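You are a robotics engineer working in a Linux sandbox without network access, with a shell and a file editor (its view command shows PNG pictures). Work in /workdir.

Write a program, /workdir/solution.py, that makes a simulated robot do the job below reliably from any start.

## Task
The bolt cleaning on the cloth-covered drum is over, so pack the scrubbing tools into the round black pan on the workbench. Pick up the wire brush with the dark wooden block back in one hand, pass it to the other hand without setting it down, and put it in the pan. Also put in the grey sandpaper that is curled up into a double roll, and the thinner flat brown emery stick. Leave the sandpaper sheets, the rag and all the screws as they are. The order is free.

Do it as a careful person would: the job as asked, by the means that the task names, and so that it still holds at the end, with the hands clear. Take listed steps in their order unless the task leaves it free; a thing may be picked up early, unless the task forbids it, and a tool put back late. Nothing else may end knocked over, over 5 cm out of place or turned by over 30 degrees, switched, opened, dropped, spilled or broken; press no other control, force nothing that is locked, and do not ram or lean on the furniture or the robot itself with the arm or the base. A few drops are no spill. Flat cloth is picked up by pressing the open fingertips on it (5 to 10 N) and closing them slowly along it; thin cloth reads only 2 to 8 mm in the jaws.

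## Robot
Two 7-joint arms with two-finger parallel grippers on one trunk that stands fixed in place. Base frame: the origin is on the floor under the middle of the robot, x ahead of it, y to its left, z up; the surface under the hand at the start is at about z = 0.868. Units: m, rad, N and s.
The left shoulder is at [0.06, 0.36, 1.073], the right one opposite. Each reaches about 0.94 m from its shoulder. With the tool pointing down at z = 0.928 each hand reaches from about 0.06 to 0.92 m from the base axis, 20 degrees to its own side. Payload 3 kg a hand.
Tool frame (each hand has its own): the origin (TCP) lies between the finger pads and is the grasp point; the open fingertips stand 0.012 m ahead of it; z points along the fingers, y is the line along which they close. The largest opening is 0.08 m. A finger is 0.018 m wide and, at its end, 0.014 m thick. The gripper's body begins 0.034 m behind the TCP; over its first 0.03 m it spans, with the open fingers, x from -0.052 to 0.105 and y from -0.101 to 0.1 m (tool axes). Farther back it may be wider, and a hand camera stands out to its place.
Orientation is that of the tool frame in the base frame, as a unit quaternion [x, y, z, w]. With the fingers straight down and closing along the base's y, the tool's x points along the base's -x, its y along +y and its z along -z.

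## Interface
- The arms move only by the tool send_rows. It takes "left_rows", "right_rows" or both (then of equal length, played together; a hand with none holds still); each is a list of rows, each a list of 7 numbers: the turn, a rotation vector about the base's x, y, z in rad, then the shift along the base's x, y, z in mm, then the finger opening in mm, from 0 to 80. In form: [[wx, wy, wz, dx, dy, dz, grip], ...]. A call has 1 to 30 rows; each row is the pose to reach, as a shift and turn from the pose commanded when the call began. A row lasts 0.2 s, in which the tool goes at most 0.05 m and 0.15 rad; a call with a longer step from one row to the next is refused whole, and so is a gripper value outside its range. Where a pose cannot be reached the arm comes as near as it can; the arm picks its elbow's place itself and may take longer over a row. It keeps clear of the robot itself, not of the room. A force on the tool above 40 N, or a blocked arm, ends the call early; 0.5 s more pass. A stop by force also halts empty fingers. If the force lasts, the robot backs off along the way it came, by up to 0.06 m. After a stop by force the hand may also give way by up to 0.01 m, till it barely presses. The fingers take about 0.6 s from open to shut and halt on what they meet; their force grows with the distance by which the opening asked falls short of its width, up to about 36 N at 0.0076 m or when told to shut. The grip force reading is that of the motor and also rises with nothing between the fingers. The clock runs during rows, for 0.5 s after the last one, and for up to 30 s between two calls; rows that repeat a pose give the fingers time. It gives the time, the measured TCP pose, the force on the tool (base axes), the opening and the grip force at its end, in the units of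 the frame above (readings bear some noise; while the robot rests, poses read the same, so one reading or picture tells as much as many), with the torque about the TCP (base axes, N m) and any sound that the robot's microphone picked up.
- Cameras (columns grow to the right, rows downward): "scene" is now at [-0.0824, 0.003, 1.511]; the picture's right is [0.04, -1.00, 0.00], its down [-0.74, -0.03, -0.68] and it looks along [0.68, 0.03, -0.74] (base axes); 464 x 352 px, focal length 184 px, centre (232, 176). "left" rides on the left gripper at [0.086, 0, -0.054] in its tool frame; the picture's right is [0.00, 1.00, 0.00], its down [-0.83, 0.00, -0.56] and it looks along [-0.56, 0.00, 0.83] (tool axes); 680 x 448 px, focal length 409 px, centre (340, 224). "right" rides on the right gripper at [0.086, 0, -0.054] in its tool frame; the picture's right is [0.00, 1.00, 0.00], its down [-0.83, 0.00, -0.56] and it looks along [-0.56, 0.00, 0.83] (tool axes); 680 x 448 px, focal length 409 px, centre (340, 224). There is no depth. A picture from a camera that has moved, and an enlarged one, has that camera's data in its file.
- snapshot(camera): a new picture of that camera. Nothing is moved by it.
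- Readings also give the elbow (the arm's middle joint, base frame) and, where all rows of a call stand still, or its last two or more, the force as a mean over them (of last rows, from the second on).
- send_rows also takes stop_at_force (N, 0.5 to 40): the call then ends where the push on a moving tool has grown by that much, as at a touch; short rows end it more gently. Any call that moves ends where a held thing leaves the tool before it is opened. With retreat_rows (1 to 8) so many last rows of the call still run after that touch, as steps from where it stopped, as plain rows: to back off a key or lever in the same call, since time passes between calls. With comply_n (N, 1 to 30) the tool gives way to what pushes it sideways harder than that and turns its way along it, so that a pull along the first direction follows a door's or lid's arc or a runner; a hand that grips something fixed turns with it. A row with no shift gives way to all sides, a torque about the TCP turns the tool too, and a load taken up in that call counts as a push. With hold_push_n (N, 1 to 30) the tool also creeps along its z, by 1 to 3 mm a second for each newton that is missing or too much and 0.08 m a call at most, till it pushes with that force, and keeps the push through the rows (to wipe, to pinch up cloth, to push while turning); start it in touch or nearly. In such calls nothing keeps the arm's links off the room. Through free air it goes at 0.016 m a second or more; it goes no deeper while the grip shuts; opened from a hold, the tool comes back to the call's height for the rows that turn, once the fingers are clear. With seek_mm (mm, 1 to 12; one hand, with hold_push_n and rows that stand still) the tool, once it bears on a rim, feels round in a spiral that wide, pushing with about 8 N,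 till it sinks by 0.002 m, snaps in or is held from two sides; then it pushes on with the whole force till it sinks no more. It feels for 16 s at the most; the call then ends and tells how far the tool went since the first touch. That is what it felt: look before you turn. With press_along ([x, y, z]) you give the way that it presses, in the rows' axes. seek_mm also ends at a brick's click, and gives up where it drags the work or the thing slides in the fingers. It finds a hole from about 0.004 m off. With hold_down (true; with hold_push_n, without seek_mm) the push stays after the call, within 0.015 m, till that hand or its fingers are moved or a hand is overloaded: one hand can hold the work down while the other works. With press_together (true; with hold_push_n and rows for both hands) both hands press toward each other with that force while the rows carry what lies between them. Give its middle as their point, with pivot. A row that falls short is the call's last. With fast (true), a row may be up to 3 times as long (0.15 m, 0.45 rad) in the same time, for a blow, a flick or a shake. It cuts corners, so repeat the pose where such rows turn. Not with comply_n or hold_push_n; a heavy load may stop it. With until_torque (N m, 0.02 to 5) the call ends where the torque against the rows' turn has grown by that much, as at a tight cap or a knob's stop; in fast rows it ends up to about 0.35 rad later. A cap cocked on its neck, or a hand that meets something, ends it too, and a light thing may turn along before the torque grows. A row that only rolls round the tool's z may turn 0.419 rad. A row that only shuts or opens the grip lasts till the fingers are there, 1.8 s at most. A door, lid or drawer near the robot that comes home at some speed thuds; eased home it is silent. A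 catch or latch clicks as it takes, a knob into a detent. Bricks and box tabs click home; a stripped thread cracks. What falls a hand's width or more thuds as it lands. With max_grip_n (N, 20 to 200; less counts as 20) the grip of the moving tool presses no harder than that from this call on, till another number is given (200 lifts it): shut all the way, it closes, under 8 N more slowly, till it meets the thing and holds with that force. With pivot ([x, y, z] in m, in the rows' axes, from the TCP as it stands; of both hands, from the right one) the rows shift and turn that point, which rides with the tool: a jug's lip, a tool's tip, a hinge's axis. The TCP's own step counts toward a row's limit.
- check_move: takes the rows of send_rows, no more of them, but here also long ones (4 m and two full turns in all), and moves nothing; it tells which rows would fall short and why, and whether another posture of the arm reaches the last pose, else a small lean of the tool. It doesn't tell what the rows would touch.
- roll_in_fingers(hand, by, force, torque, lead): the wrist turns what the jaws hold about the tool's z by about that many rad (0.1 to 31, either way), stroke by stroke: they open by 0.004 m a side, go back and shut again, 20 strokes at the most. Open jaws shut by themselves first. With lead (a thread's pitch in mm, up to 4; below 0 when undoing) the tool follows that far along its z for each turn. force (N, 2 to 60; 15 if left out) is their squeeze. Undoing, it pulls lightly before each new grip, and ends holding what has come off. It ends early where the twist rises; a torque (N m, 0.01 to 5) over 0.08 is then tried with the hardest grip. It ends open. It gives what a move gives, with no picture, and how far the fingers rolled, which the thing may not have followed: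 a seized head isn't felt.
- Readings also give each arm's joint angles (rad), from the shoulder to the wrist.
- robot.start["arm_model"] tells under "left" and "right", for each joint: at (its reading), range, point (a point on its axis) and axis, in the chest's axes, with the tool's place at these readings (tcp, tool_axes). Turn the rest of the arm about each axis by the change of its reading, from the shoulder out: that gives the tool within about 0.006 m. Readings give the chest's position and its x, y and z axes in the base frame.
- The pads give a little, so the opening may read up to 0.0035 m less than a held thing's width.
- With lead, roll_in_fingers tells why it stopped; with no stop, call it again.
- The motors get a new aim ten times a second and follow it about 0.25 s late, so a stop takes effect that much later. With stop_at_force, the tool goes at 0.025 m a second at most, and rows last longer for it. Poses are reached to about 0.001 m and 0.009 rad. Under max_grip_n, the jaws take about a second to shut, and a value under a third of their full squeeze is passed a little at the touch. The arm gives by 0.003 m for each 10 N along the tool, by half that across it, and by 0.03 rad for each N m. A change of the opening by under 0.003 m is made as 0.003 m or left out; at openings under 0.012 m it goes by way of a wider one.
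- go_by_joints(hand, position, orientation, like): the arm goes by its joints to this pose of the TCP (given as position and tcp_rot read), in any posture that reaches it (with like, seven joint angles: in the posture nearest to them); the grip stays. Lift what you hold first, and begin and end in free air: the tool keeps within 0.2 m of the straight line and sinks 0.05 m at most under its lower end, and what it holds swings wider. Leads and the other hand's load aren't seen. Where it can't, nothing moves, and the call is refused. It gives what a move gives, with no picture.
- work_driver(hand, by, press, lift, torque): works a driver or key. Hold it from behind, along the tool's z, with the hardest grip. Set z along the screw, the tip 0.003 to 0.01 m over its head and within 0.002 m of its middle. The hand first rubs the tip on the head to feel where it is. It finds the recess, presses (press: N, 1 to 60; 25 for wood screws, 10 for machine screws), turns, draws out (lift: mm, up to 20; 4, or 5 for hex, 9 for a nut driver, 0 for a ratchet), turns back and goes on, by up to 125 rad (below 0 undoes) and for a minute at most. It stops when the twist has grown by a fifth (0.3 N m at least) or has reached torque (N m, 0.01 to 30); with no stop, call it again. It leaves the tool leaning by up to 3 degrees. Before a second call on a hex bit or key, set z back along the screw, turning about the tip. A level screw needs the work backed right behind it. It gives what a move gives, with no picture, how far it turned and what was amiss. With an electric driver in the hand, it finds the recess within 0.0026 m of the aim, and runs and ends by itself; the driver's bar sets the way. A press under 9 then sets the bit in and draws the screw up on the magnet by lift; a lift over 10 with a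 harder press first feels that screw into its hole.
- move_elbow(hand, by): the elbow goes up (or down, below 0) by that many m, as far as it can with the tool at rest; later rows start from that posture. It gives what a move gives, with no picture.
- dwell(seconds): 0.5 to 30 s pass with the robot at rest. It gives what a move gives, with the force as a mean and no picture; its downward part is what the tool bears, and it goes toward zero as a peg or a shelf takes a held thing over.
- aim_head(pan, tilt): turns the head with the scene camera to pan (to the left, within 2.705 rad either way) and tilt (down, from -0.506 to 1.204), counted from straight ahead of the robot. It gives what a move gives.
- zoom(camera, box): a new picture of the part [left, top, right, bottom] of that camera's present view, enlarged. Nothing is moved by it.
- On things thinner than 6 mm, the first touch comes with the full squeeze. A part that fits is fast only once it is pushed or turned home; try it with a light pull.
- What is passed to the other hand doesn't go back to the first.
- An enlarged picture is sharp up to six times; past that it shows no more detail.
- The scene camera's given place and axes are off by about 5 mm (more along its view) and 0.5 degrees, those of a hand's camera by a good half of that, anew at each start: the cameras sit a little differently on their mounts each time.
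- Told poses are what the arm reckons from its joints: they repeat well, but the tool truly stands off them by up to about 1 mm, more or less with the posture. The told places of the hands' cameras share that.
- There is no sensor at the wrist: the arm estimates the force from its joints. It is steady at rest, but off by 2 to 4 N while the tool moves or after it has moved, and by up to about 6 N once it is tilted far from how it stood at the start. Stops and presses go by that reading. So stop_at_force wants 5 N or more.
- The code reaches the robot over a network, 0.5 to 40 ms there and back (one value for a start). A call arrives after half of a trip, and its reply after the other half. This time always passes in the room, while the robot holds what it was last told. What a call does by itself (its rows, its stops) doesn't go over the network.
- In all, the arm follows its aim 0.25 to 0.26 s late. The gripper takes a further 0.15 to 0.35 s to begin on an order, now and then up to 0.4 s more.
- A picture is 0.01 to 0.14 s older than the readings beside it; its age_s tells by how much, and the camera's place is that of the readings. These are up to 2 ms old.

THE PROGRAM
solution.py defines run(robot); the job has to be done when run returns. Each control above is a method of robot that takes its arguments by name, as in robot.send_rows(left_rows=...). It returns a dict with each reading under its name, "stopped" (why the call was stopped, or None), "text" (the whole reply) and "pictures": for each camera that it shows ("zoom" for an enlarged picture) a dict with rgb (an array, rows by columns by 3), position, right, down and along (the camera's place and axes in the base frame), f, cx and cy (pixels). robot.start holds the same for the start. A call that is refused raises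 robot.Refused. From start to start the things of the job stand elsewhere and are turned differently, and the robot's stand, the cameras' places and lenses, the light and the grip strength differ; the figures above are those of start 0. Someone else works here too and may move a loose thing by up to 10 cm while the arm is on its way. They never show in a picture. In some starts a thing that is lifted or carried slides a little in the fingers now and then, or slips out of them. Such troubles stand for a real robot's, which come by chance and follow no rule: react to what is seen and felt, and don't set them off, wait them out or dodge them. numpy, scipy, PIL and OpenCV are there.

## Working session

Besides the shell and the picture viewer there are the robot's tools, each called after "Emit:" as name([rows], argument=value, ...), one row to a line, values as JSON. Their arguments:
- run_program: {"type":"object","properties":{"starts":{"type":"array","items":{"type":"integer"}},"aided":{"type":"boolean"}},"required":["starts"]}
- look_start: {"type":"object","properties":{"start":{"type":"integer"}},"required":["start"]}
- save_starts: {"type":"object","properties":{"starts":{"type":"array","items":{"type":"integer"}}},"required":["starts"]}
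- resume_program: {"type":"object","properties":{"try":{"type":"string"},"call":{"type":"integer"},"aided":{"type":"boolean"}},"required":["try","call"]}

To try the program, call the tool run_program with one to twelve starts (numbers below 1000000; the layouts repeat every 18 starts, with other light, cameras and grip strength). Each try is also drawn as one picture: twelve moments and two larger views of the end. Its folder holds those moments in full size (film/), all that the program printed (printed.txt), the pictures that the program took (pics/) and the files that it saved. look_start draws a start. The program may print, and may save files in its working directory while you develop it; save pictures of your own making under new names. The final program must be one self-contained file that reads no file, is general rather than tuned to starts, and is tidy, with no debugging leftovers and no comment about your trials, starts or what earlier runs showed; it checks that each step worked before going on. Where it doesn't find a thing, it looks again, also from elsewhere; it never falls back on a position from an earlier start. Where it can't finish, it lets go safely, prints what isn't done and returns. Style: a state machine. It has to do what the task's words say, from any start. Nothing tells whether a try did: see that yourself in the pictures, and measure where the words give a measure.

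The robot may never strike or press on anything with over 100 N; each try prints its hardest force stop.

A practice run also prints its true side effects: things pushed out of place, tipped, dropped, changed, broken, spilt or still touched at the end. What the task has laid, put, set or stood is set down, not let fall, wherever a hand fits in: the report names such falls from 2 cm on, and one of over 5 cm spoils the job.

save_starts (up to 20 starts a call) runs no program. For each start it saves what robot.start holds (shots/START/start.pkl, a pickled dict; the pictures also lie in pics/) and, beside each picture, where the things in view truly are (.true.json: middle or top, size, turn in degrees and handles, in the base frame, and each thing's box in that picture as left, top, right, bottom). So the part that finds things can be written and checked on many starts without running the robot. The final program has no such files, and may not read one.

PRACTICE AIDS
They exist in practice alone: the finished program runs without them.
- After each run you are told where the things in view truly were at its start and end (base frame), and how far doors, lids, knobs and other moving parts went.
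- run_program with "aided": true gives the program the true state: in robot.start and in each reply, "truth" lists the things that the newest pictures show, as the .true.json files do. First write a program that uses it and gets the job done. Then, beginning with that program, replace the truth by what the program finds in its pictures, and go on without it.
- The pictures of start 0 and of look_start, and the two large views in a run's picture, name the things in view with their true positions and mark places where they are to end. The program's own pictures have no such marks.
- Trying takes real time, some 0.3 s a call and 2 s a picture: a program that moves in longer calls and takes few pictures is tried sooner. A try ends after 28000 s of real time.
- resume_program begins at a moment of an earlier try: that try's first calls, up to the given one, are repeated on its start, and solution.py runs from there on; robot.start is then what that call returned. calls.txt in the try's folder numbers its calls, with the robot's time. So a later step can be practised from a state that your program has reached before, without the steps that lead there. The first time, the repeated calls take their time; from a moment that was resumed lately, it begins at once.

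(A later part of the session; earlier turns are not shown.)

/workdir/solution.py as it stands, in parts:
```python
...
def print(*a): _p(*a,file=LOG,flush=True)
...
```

View /workdir/tmp/m.png

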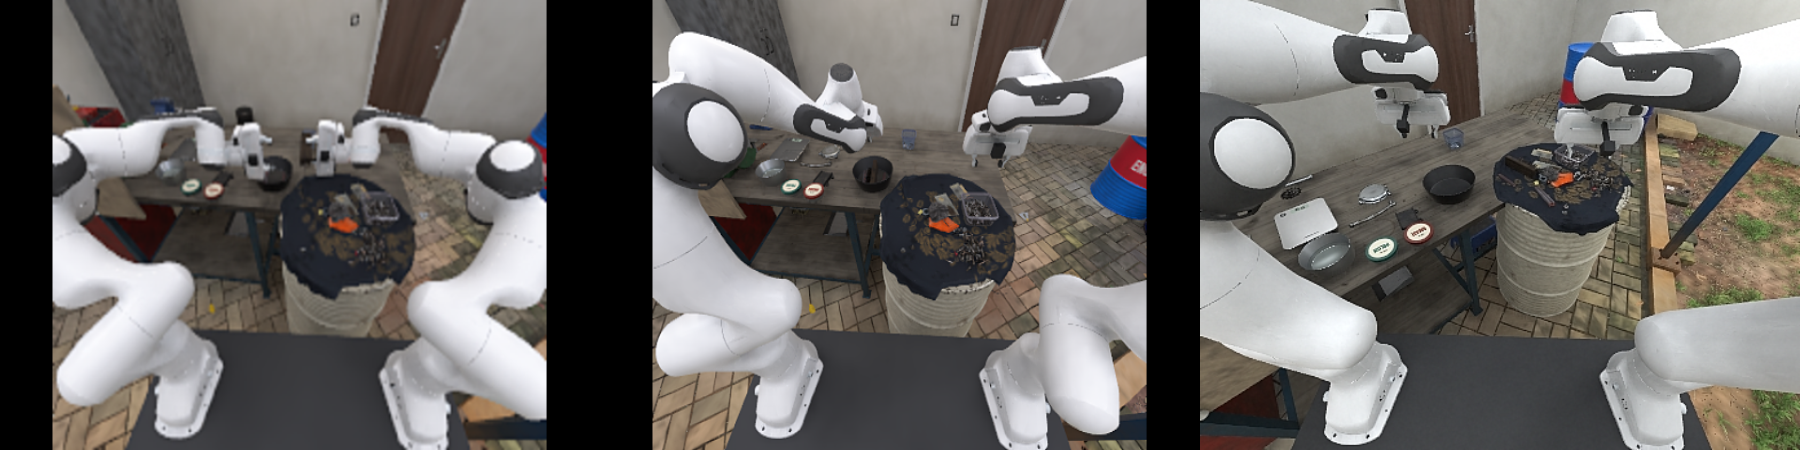

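```bash
cd /workdir; cat > dev/p0_head.py <<'E'
"""Pack the wire brush, the sandpaper roll and the emery stick into the black pan.

The roll and the stick are set down along the two sides of the pan. The brush is then
picked up, passed between the facing hands and set down in the lane left between them.
Lengths are in m and angles in rad; a pose is a 4 x 4 matrix in the base frame.
"""
from dataclasses import dataclass, replace
from enum import Enum, auto

import cv2
import numpy as np
from scipy import ndimage
from scipy.spatial.transform import Rotation


# ---------------------------------------------------------------- the things

BENCH_Z = 0.868
CLOTH_Z = BENCH_Z + 0.001
CLUTTER_Z = BENCH_Z + 0.035
PAN_FLOOR_Z = BENCH_Z + 0.004
PAN_RIM_Z = BENCH_Z + 0.066
PAN_FLOOR_RADIUS = 0.088
PAN_RIM_RADIUS = 0.105
BLOCK_THICKNESS = 0.022
BRISTLE_SPAN = (-0.080, 0.028)


@dataclass(frozen=True)
class Kind:
    name: str
    length: float
    width: float
    height: float
    squeeze: float
    held_gap: tuple


ROLL = Kind("sandpaper roll", 0.123, 0.029, 0.017, 20, (0.010, 0.034))
STICK = Kind("emery stick", 0.102, 0.017, 0.009, 20, (0.005, 0.023))
BRUSH = Kind("wire brush", 0.170, 0.051, 0.048, 200, (0.016, 0.060))
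KINDS = (ROLL, STICK, BRUSH)


@dataclass(frozen=True, eq=False)
class Spot:
    """A thing at rest. A brush on its side has its bare end towards its own +x and its
    bristles towards y * bristles; bristles is 0 for any other lie and any other thing."""
    kind: Kind
    xy: np.ndarray
    yaw: float
    base: float = CLOTH_Z
    bristles: int = 0

    @property
    def pose(self):
        return make_pose([*self.xy, self.base + self.kind.height / 2], turn_about("z", self.yaw))

    def local(self, points):
        """The x and y of points in the thing's own axes."""
        return (points[..., :2] - self.xy) @ turn_about("z", self.yaw)[:2, :2]


def footprint(kind, bristles=0):
    """The rectangles (x0, x1, y0, y1) that a thing covers, in its own axes."""
    x, y = kind.length / 2, kind.width / 2
    if not bristles:
        return [(-x, x, -y, y)]
    back, face, tips = -bristles * y, bristles * (BLOCK_THICKNESS - y), bristles * y
    return [(-x, x, *sorted((back, face))), (*BRISTLE_SPAN, *sorted((face, tips)))]


E
cat > dev/p1_geo.py <<'E'
# ---------------------------------------------------------------- geometry and the arms' build

HANDS = ("left", "right")
OTHER = {"left": "right", "right": "left"}
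SIDE = {"left": 1, "right": -1}
SHOULDER = {hand: np.array([0.06, 0.36 * SIDE[hand], 1.073]) for hand in HANDS}
UPPER_ARM, FOREARM, WRIST_OFFSET, TOOL_LENGTH = 0.3266, 0.3928, 0.088, 0.207
TWIST_MIDDLE, TWIST_HALF_RANGE = -0.785, 2.862
MAX_OPENING = 0.08
FINGER_TIP = 0.012
CAMERA_PLACE = np.array([0.086, 0.0, -0.054])
CAMERA_LEAN = np.radians(34)
UP = np.array([0.0, 0.0, 1.0])


def unit(vectors):
    return vectors / np.maximum(np.linalg.norm(vectors, axis=-1, keepdims=True), 1e-9)


def dot(a, b):
    return np.sum(a * b, axis=-1)


def wrap(angle, period=2 * np.pi):
    return (angle + period / 2) % period - period / 2


def heading(angle):
    return np.stack([np.cos(angle), np.sin(angle)], axis=-1)


def combinations(*ranges):
    """Every combination of the values, as one flat array for each range."""
    return [grid.ravel() for grid in np.meshgrid(*ranges, indexing="ij")]


def lattice(xs, ys, zs):
    return np.stack(combinations(xs, ys, zs), axis=-1).astype(float)


def turn_about(axis, angle):
    turn = np.asarray(angle, float)[..., None] * np.eye(3)["xyz".index(axis)]
    return Rotation.from_rotvec(turn).as_matrix()


def make_pose(position, rotation=np.eye(3)):
    position = np.asarray(position, float)
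    pose = np.zeros((*np.broadcast_shapes(position.shape[:-1], rotation.shape[:-2]), 4, 4))
    pose[..., :3, :3], pose[..., :3, 3], pose[..., 3, 3] = rotation, position, 1
    return pose


def tool_rotation(yaw, pitch=0.0, roll=0.0):
    """Fingers down; at yaw 0 the camera is on the robot's side, and pitch raises its side."""
    return turn_about("z", yaw) @ turn_about("y", np.pi + pitch) @ turn_about("x", roll)


def raised(pose, height):
    return make_pose(np.asarray(height)[..., None] * UP) @ pose


def at_height(pose, z):
    return raised(pose, z - pose[2, 3])


def backed_off(pose, distance):
    return pose @ make_pose([0, 0, -distance])


def transform(pose, points):
    return points @ np.swapaxes(pose[..., :3, :3], -1, -2) + pose[..., None, :3, 3]


def difference(a, b):
    """The distance and the angle between two poses."""
    turn = Rotation.from_matrix(a[:3, :3] @ b[:3, :3].T)
    return np.linalg.norm(a[:3, 3] - b[:3, 3]), turn.magnitude()


def azimuth(hand, xy):
    return np.arctan2(xy[1] - SHOULDER[hand][1], xy[0] - SHOULDER[hand][0])


def posture(hand, poses):
    """The shoulder-to-wrist distance and the last joint's angle of an elbow-up arm."""
    x, z = poses[..., :3, 0], poses[..., :3, 2]
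    flange = poses[..., :3, 3] - TOOL_LENGTH * z - SHOULDER[hand]
    forearm = flange
    for _ in range(3):
        outward = unit(forearm - dot(forearm, z)[..., None] * z)
        wrist = flange - WRIST_OFFSET * outward
        stretch, line = np.linalg.norm(wrist, axis=-1), unit(wrist)
        cosine = (stretch ** 2 + FOREARM ** 2 - UPPER_ARM ** 2) / (2 * stretch * FOREARM)
        droop = 0.7 * np.arccos(np.clip(cosine, -1, 1))[..., None]
        forearm = line * np.cos(droop) - unit(UP - line[..., 2:] * line) * np.sin(droop)
    twist = -SIDE[hand] * np.arctan2(dot(np.cross(outward, -x), z), dot(outward, -x))
    return stretch, TWIST_MIDDLE + wrap(twist - TWIST_MIDDLE)


def excess(value, limit, scale):
    return (np.maximum(value - limit, 0) / scale) ** 2


def strain(hand, poses):
    """A cost for poses near the arm's limits; infinite beyond them."""
    stretch, twist = posture(hand, poses)
    spare = TWIST_HALF_RANGE - np.abs(twist - TWIST_MIDDLE)
    cost = excess(stretch, 0.685, 0.015) + excess(-stretch, -0.36, 0.04) + excess(-spare, -0.5, 0.2)
    return np.where((stretch > 0.714) | (spare < 0.1), np.inf, cost)


def finger_points(opening):
    tips = [lattice([-0.009, 0.009], side * (opening / 2 + np.array([0, 0.014])), [FINGER_TIP])
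            for side in (-1, 1)]
    backs = lattice([-0.010, 0.010], np.array([-1, 1]) * (opening / 2 + 0.026), [-0.024])
    return np.vstack([*tips, backs])


BODY_POINTS = np.vstack([
    lattice([-0.018, 0, 0.018], np.linspace(-0.093, 0.093, 25), [-0.034]),
    lattice([-0.021, 0, 0.021], [-0.101, 0.101], [-0.044]),
    lattice([-0.052, -0.044, -0.036, -0.028], [-0.017, 0, 0.017], [-0.044]),
    lattice([0.082, 0.090, 0.098, 0.106], [-0.013, 0.013], [-0.049]),
    lattice(np.linspace(0.035, 0.075, 6), [0], [-0.068]),
])


E
cat > dev/p3_plan.py <<'E'
# ---------------------------------------------------------------- planning

HOVER = 0.075
LANE_HALF_WIDTH = 0.034
TIP_CLEARANCE = {ROLL: 0.003, STICK: 0.0018}
BRUSH_GRIP_DEPTH = 0.011
PASS_Z = BENCH_Z + 0.195
PASS_SPACING = 0.028


@dataclass(frozen=True, eq=False)
class Hold:
    """A thing in a hand; pose is the thing's in the tool frame, with its z towards the palm."""
    kind: Kind
    hand: str
    pose: np.ndarray
    bristles: int = 0

    @property
    def pitch(self):
        return -np.arctan2(self.pose[0, 2], -self.pose[2, 2])

    @property
    def along(self):
        """Where the fingers are along the thing's own x."""
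        return np.linalg.inv(self.pose)[0, 3]

    @property
    def sign(self):
        """1 if the thing's own x points to the camera's side, else -1."""
        return np.sign(self.pose[0, 0])


@dataclass(frozen=True, eq=False)
class Grasp:
    pose: np.ndarray
    opening: float
    hold: Hold
    cost: float


@dataclass(frozen=True, eq=False)
class Placing:
    """The tool's pose where the thing, or the hand before it, meets the pan."""
    pose: np.ndarray
    floor_gap: float
    cost: float


@dataclass
class Scene:
    pan: np.ndarray
    spots: dict

    def in_pan(self, spot):
        return np.linalg.norm(spot.xy - self.pan) < PAN_FLOOR_RADIUS

    def contents(self):
        return [spot for spot in self.spots.values() if self.in_pan(spot)]

    def heights(self, points, margin, without=None):
        """The top of whatever is known to be under the points, each thing grown by margin."""
        radius = np.linalg.norm(points[..., :2] - self.pan, axis=-1)
        top = np.interp(radius + margin, [PAN_FLOOR_RADIUS, PAN_RIM_RADIUS - 0.002],
                        [PAN_FLOOR_Z, PAN_RIM_Z])
        top[radius - margin > PAN_RIM_RADIUS] = BENCH_Z
        for spot in self.spots.values():
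            if spot.kind is not without:
                x, y = np.moveaxis(spot.local(points), -1, 0)
                for x0, x1, y0, y1 in footprint(spot.kind, spot.bristles):
                    over = (x > x0 - margin) & (x < x1 + margin) & (y > y0 - margin) & (y < y1 + margin)
                    top[over] = np.maximum(top[over], spot.base + spot.kind.height)
        return top

    def lane_yaw(self):
        """The direction in which the things are to lie in the pan."""
        for spot in self.contents():
            return spot.yaw
        nearest = min(HANDS, key=lambda hand: np.linalg.norm(self.pan - SHOULDER[hand][:2]))
        return azimuth(nearest, self.pan)


def underside(hold):
    """Points on the held thing's lower face, in the tool frame."""
    faces = [lattice(np.linspace(x0, x1, 7), [y0, (y0 + y1) / 2, y1], [-hold.kind.height / 2])
             for x0, x1, y0, y1 in footprint(hold.kind, hold.bristles)]
    return transform(hold.pose, np.vstack(faces))


def release_opening(kind):
    return kind.width + 0.010


def plan_placing(hold, scene, quick=False):
    """The pose that lays the held thing lowest in the pan, clear of the brush's lane.

    The hand is as wide as the pan, so it leans sideways, one end inside and one over the rim."""
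    brush = hold.kind is BRUSH
    if brush:
        across, rolls = np.arange(-0.021, 0.022, 0.007 if quick else 0.003), [0]
    else:
        across, rolls = np.arange(-0.06, 0.061, 0.012 if quick else 0.004), [-22, -16, -11, 0, 11, 16, 22]
    turns = [0, 180] if quick else [0, 180, -8, 8, 172, 188, *range(30, 180, 30), *range(210, 360, 30)]
    turn, v, slope, roll = combinations(np.radians(turns), across, np.radians([0, -7, 7]), np.radians(rolls))
    lane = scene.lane_yaw()
    rotation = tool_rotation(lane + turn, hold.pitch + slope, roll)
    middle = rotation @ hold.pose[:3, 3]
    xy = scene.pan + v[:, None] * heading(lane + turn + np.pi / 2) - middle[:, :2]
    poses = make_pose(np.column_stack([xy, np.zeros(len(xy))]), rotation)

    def touch_height(points, margin):
        return (scene.heights(points, margin, without=hold.kind) - points[..., 2]).max(axis=-1)

    thing = transform(poses, underside(hold))
    fingers = transform(poses, finger_points(release_opening(hold.kind)))
    body = transform(poses, BODY_POINTS)
    thing_z = touch_height(thing, 0.001)
    z = np.max([thing_z, touch_height(fingers, 0.003), touch_height(body, 0.005) + 0.003,
                CLUTTER_Z - 0.01 - body[..., 2].min(axis=-1)], axis=0)
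    floor_gap = z + thing[..., 2].min(axis=-1) - PAN_FLOOR_Z
    fall = z + middle[:, 2] - PAN_FLOOR_Z - hold.kind.height / 2
    poses = raised(poses, z)

    cost = (fall / 0.004 + (z - thing_z) / 0.004 + excess(fall, 0.012, 0.003)
            + (touch_height(thing, 0.005) - thing_z) / 0.02 + (roll / 0.3) ** 2 + (slope / 0.2) ** 2
            + strain(hold.hand, raised(poses, HOVER)))
    if not brush and not any(spot.kind is BRUSH for spot in scene.contents()):
        offset = dot(thing[..., :2] - scene.pan, heading(lane + np.pi / 2))
        clear = np.maximum(offset.min(axis=-1), -offset.max(axis=-1))
        cost += np.maximum(LANE_HALF_WIDTH + 0.006 - clear, 0) / 0.003
    cost[fall > 0.04] = np.inf
    best = np.argmin(cost)
    return Placing(poses[best], floor_gap[best], cost[best])


def hold_of(kind, hand, sign, along, pitch, bristles):
    """The hold that results from shutting the fingers at a place along a thing's x."""
    rotation = tool_rotation(np.pi * (sign > 0), pitch)
    if kind is BRUSH:
        z = kind.height / 2 - BRUSH_GRIP_DEPTH
    else:
        z = TIP_CLEARANCE[kind] - kind.height / 2 - (finger_points(0) @ rotation[2]).min()
    return Hold(kind, hand, np.linalg.inv(make_pose([along, 0, z], rotation)), bristles)


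def possible_holds(kind, hand, bristles, signs=(-1, 1)):
    """Holds that keep the fingers on the thing's full width, each with a cost."""
    if kind is not BRUSH:
        places, pitches = np.arange(-0.03, 0.031, 0.015), [0, 8, 15, 22, 30, 38]
    elif bristles:
        places, pitches = [-0.06, -0.045, -0.03, -0.016, 0, 0.014], [-13, -7, 0, 8, 15, 22, 30]
    else:
        places, pitches = [-0.015, 0, 0.015], [-13, -7, 0, 8, 15, 22, 30]
    return [(hold_of(kind, hand, sign, along, pitch, bristles), (along / 0.03) ** 2 + (pitch / 0.35) ** 2)
            for sign, along, pitch in zip(*combinations(signs, places, np.radians(pitches)))]


def plan_receiving(given, scene, cache):
    """The other hand's hold on the brush, from the opposite side, and its cost."""
    hand, options = OTHER[given.hand], [(None, np.inf)]
    for hold, cost in possible_holds(BRUSH, hand, -given.bristles, signs=[given.sign]):
        if abs(hold.along - given.along) >= PASS_SPACING and hold.pitch >= -1e-6:
            options.append((hold, cost + placing_cost(hold, scene, cache)))
    return min(options, key=lambda option: option[1])


def placing_cost(hold, scene, cache):
    key = (hold.hand, hold.sign * hold.bristles, hold.sign if hold.bristles else 0,
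           round(hold.sign * hold.along, 4), round(hold.pitch, 3))
    if key not in cache:
        cache[key] = plan_placing(hold, scene, quick=True).cost
    return cache[key]


def grasp_options(spot, hand, scene, litter=None):
    """Grasps that are in reach and clear of the other things.

    A light thing may be taken askew; the shutting fingers turn it into line."""
    kind = spot.kind
    holds, hold_costs = zip(*possible_holds(kind, hand, spot.bristles))
    skews = np.radians([0] if kind is BRUSH else [0, -15, 15, -28, 28, -40, 40, -50, 50])
    index, skew = combinations(np.arange(len(holds)), skews)
    poses = spot.pose @ np.linalg.inv([hold.pose for hold in holds])[index]
    poses[:, :3, :3] = turn_about("z", skew) @ poses[:, :3, :3]
    spare = 0.024 if kind is BRUSH else 0.016
    openings = kind.width / np.cos(skew) + 0.018 * np.abs(np.tan(skew)) + spare
    fingers = transform(poses, np.array([finger_points(opening) for opening in openings]))
    body = transform(poses, BODY_POINTS)

    def clearance(points, margin):
        return (points[..., 2] - scene.heights(points, margin, without=kind)).min(axis=-1)

    lowest = body[..., 2].min(axis=-1)
    cost = (np.array(hold_costs)[index] + (skew / 0.4) ** 2 + strain(hand, raised(poses, HOVER))
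            + excess(-lowest, -CLUTTER_Z - 0.008, 0.008)
            + 3 * (clearance(body, 0.008) < 0.003) + 3 * (clearance(fingers, 0.006) < -0.001))
    if litter is not None:
        cost += 12 * litter(fingers[:, :8])
    blocked = (clearance(body, 0.003) < 0.001) | (clearance(fingers, 0.001) < -0.001)
    cost[blocked | (openings > MAX_OPENING) | (lowest < spot.base + kind.height + 0.001)] = np.inf
    return [Grasp(poses[i], openings[i], holds[index[i]], cost[i]) for i in np.argsort(cost)
            if np.isfinite(cost[i])]


def plan_grasp(spot, scene, hands, to_pass, litter=None):
    """The cheapest grasp from which the thing can go on into the pan, or None."""
    best, cache = None, {}
    for hand in hands:
        for grasp in grasp_options(spot, hand, scene, litter):
            if best is not None and grasp.cost > best.cost:
                break
            onward = (plan_receiving(grasp.hold, scene, cache)[1] if to_pass
                      else placing_cost(grasp.hold, scene, cache))
            if np.isfinite(onward) and (best is None or grasp.cost + onward < best.cost):
                best = replace(grasp, cost=grasp.cost + onward)
    return best


E
cat > dev/tplan.py <<'E'
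import json,time,sys
exec(''.join(open(f'dev/{n}.py').read() for n in ('p0_head','p1_geo','p3_plan')))
NAMES={ROLL:'curled sandpaper roll',STICK:'rolled emery stick',BRUSH:'wire brush'}
def load(s):
    T={}
    for c in ['scene','left','right']:
        for t in json.load(open(f'shots/{s}/pics/000_{c}.true.json'))['things']: T[t['name']]=t
    sp={k:Spot(k,np.array(T[n]['centre'][:2]),np.radians(T[n]['yaw']),CLOTH_Z,-1 if k is BRUSH else 0) for k,n in NAMES.items()}
    return Scene(np.array(T['black drain pan']['centre'][:2]),sp)
def sim(sc):
    out=[];ok=True
    for k in KINDS:
        g=plan_grasp(sc.spots[k],sc,HANDS,k is BRUSH)
        if g is None: out.append(f'{k.name[:5]} NONE'); ok=False; continue
        h=g.hold; rel=np.linalg.inv(sc.spots[k].pose)@g.pose
        skew=np.degrees(wrap(np.arctan2(rel[1,1],rel[0,1])-np.pi/2,np.pi))
        s=f'{h.hand[0]} q7 {posture(h.hand,g.pose)[1]:.1f} a{h.sign*h.along*1000:+.0f} p{np.degrees(h.pitch):.0f} sk{skew:.0f}'
        if k is BRUSH:
            h,_=plan_receiving(h,sc,{}); s+=f' >a{h.sign*h.along*1000:+.0f} p{np.degrees(h.pitch):.0f}'
        pl=plan_placing(h,sc); T=pl.pose@h.pose
        s+=f' r{np.degrees(np.arcsin(pl.pose[2,1])):.0f} fall{(T[2,3]-PAN_FLOOR_Z-k.height/2)*1000:.0f} gap{pl.floor_gap*1000:.0f} c{g.cost:.0f}'
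        sc.spots[k]=Spot(k,T[:2,3],np.arctan2(T[1,0],T[0,0]),PAN_FLOOR_Z,h.bristles)
        out.append(s)
    return ok,' | '.join(out)
if __name__=='__main__':
    for s in range(18):
        t=time.time(); print(s,sim(load(s))[1],f'{time.time()-t:.1f}s')
E
python3 dev/tplan.py
```

```text
0 l q7 -2.6 a+0 p0 sk0 r11 fall5 gap2 c4 | l q7 1.1 a-0 p-8 sk40 r-11 fall9 gap0 c7 | r q7 -2.8 a+14 p0 sk0 >a-16 p0 r0 fall1 gap1 c1 1.7s
1 l q7 -0.1 a-15 p0 sk0 r-16 fall11 gap0 c7 | l q7 -2.9 a-30 p-8 sk-28 r22 fall10 gap0 c13 | r q7 -3.1 a+0 p0 sk0 >a-30 p0 r0 fall10 gap0 c5 1.7s
2 l q7 0.6 a+0 p0 sk0 r11 fall5 gap2 c4 | l q7 -3.0 a-0 p-8 sk-28 r-11 fall9 gap0 c5 | r q7 -2.9 a+14 p0 sk0 >a-16 p0 r0 fall1 gap1 c1 1.7s
3 l q7 -2.2 a-15 p-8 sk-15 r-11 fall12 gap0 c9 | l q7 -2.4 a-15 p-8 sk-28 r-11 fall9 gap0 c6 | r q7 -0.6 a+45 p13 sk0 >a+0 p0 r0 fall1 gap1 c5 1.5s
4 l q7 -2.6 a+0 p0 sk0 r11 fall5 gap2 c4 | l q7 -3.0 a-15 p-8 sk-28 r-11 fall9 gap0 c5 | r q7 0.1 a-14 p0 sk0 >a+16 p0 r0 fall1 gap1 c1 1.6s
5 l q7 -1.0 a+0 p0 sk0 r11 fall5 gap2 c4 | l q7 -3.0 a-0 p-8 sk-28 r-11 fall9 gap0 c5 | r q7 -3.0 a-16 p0 sk0 >a+14 p0 r0 fall1 gap1 c1 1.7s
6 l q7 -0.3 a-15 p0 sk0 r-16 fall11 gap0 c6 | l q7 -2.9 a+30 p-8 sk-28 r-16 fall10 gap0 c7 | r q7 -3.1 a-16 p0 sk0 >a+14 p0 r0 fall10 gap0 c4 1.8s
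7 l q7 -2.2 a+0 p0 sk0 r11 fall5 gap2 c4 | l q7 -3.2 a-0 p-8 sk-28 r-11 fall9 gap0 c5 | r q7 -2.8 a+14 p0 sk0 >a-16 p0 r0 fall1 gap1 c1 1.7s
8 r q7 -0.4 a+0 p0 sk0 r11 fall5 gap2 c5 | r q7 -2.3 a+15 p-8 sk-28 r-11 fall9 gap0 c5 | r q7 -0.0 a+0 p0 sk0 >a+30 p0 r0 fall1 gap1 c4 1.7s
9 l q7 -0.1 a-15 p0 sk0 r-16 fall11 gap0 c9 | r q7 -2.1 a-30 p-8 sk-28 r11 fall21 gap0 c19 | r q7 0.1 a+0 p0 sk0 >a+30 p0 r0 fall10 gap0 c5 1.8s
10 l q7 1.4 a+0 p0 sk0 r11 fall5 gap2 c4 | l q7 -3.0 a-0 p-8 sk-28 r-11 fall9 gap0 c5 | r q7 -3.0 a+14 p0 sk0 >a-16 p0 r0 fall1 gap1 c1 1.5s
11 l q7 -1.3 a+0 p0 sk0 r11 fall5 gap2 c4 | l q7 -3.0 a-0 p-8 sk-28 r11 fall9 gap0 c5 | r q7 0.1 a-14 p0 sk0 >a+16 p0 r0 fall1 gap1 c1 1.5s
12 l q7 1.5 a+30 p-8 sk0 r11 fall26 gap0 c37 | l q7 -3.0 a+0 p-15 sk-28 r0 fall25 gap0 c49 | r q7 0.1 a+0 p0 sk0 >a+60 p0 r0 fall16 gap6 c12 2.0s
13 l q7 0.2 a+0 p0 sk0 r11 fall5 gap2 c4 | l q7 -3.0 a-0 p-8 sk-28 r-11 fall9 gap0 c5 | r q7 -3.0 a+14 p0 sk0 >a-16 p0 r0 fall1 gap1 c1 1.6s
14 l q7 -0.5 a+0 p0 sk0 r11 fall5 gap2 c4 | l q7 -3.0 a-0 p-8 sk-28 r11 fall9 gap0 c5 | r q7 -2.9 a+14 p0 sk0 >a-16 p0 r0 fall1 gap1 c1 1.7s
15 l q7 -2.9 a+0 p0 sk0 r11 fall5 gap2 c4 | l q7 -3.1 a-0 p-8 sk-28 r-11 fall9 gap0 c5 | r q7 0.2 a+16 p0 sk0 >a-14 p0 r0 fall1 gap1 c1 1.6s
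16 l q7 -0.2 a-15 p0 sk0 r-16 fall11 gap0 c6 | l q7 -3.0 a-30 p-8 sk-28 r11 fall9 gap0 c11 | r q7 0.1 a+0 p0 sk0 >a+30 p0 r0 fall1 gap1 c3 1.6s
17 r q7 -0.0 a-15 p0 sk0 r-22 fall14 gap2 c9 | r q7 -2.4 a-30 p-8 sk-28 r0 fall14 gap0 c8 | r q7 -0.0 a+0 p0 sk0 >a+45 p0 r0 fall1 gap1 c4 1.4s
```

```bash
cd /workdir; sed -i 's/return -np.arctan2(self.pose\[0, 2\]/return np.arctan2(self.pose[0, 2]/' dev/p3_plan.py; python3 dev/tplan.py
```

```text
0 l q7 -2.6 a+0 p-0 sk0 r11 fall5 gap2 c4 | l q7 1.1 a-0 p8 sk40 r-11 fall8 gap0 c6 | r q7 -2.8 a+14 p-0 sk0 >a-16 p-0 r0 fall1 gap1 c1 2.0s
1 l q7 -0.1 a-15 p8 sk0 r-11 fall8 gap6 c6 | l q7 -2.9 a-15 p15 sk-28 r11 fall7 gap0 c6 | r q7 0.1 a+16 p-0 sk0 >a-14 p15 r0 fall1 gap1 c2 1.8s
2 l q7 0.6 a+0 p-0 sk0 r11 fall5 gap2 c4 | l q7 -3.0 a-0 p8 sk-28 r-11 fall8 gap0 c5 | r q7 -2.9 a+14 p-0 sk0 >a-16 p-0 r0 fall1 gap1 c1 1.9s
3 l q7 -2.2 a-15 p8 sk-15 r11 fall8 gap6 c8 | l q7 -2.3 a+0 p15 sk-28 r-16 fall8 gap0 c5 | r q7 -0.6 a+45 p-13 sk0 >a+0 p-0 r0 fall1 gap1 c5 1.5s
4 l q7 -2.6 a+0 p-0 sk0 r11 fall5 gap2 c4 | l q7 -3.0 a-15 p8 sk-28 r-11 fall8 gap0 c5 | r q7 0.1 a-14 p-0 sk0 >a+16 p-0 r0 fall1 gap1 c1 1.7s
5 l q7 -1.0 a+0 p-0 sk0 r11 fall5 gap2 c4 | l q7 -3.0 a-0 p8 sk-28 r-11 fall8 gap0 c5 | r q7 -3.0 a-16 p-0 sk0 >a+14 p-0 r0 fall1 gap1 c1 1.9s
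6 l q7 -0.3 a-0 p8 sk0 r-11 fall7 gap5 c6 | l q7 -2.9 a-15 p8 sk-28 r16 fall6 gap3 c5 | r q7 0.0 a+16 p-0 sk0 >a-14 p8 r0 fall1 gap1 c1 1.8s
7 l q7 -2.2 a+0 p-0 sk0 r11 fall5 gap2 c4 | l q7 -3.2 a-0 p8 sk-28 r-11 fall8 gap0 c5 | r q7 -2.8 a+14 p-0 sk0 >a-16 p-0 r0 fall1 gap1 c1 1.9s
8 r q7 -0.4 a+0 p-0 sk0 r11 fall5 gap2 c5 | r q7 -2.3 a-15 p8 sk-28 r11 fall8 gap0 c5 | r q7 -3.2 a+14 p-0 sk0 >a-16 p15 r0 fall1 gap1 c2 1.7s
9 l q7 -0.1 a-15 p8 sk0 r-15 fall11 gap0 c7 | l q7 -3.0 a-30 p15 sk-28 r11 fall7 gap0 c7 | r q7 0.1 a+16 p-0 sk0 >a-14 p15 r0 fall1 gap1 c2 1.6s
10 l q7 1.4 a+0 p-0 sk0 r11 fall5 gap2 c4 | l q7 -3.0 a-0 p8 sk-28 r-11 fall8 gap0 c5 | r q7 -3.0 a+14 p-0 sk0 >a-16 p-0 r0 fall1 gap1 c1 1.8s
11 l q7 -1.3 a+0 p-0 sk0 r11 fall5 gap2 c4 | l q7 -3.0 a-0 p8 sk-28 r11 fall8 gap0 c5 | r q7 0.1 a-14 p-0 sk0 >a+16 p-0 r0 fall1 gap1 c1 1.7s
12 l q7 1.3 a-0 p22 sk0 r-14 fall13 gap2 c11 | l q7 -3.0 a+0 p15 sk-28 r15 fall10 gap2 c11 | r q7 -3.0 a+0 p-0 sk0 >a-30 p22 r0 fall4 gap4 c5 1.9s
13 l q7 0.2 a+0 p-0 sk0 r11 fall5 gap2 c4 | l q7 -3.0 a-0 p8 sk-28 r-11 fall8 gap0 c5 | r q7 -3.0 a+14 p-0 sk0 >a-16 p-0 r0 fall1 gap1 c1 2.0s
14 l q7 -0.5 a+0 p-0 sk0 r11 fall5 gap2 c4 | l q7 -3.0 a-0 p8 sk-28 r11 fall8 gap0 c5 | r q7 -2.9 a+14 p-0 sk0 >a-16 p-0 r0 fall1 gap1 c1 2.1s
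15 l q7 -2.9 a+0 p-0 sk0 r11 fall5 gap2 c4 | l q7 -3.1 a-0 p8 sk-28 r-11 fall8 gap0 c5 | r q7 0.2 a+16 p-0 sk0 >a-14 p-0 r0 fall1 gap1 c1 2.0s
16 l q7 -0.2 a-15 p8 sk0 r-11 fall8 gap6 c6 | l q7 -3.0 a-30 p15 sk-28 r11 fall7 gap0 c6 | r q7 0.1 a+16 p-0 sk0 >a-14 p8 r0 fall1 gap1 c2 2.2s
17 r q7 -0.0 a-15 p8 sk0 r-15 fall11 gap0 c8 | r q7 -2.4 a-30 p8 sk-28 r0 fall13 gap7 c8 | r q7 -0.0 a+16 p-0 sk0 >a-14 p15 r0 fall1 gap1 c2 2.4s
```

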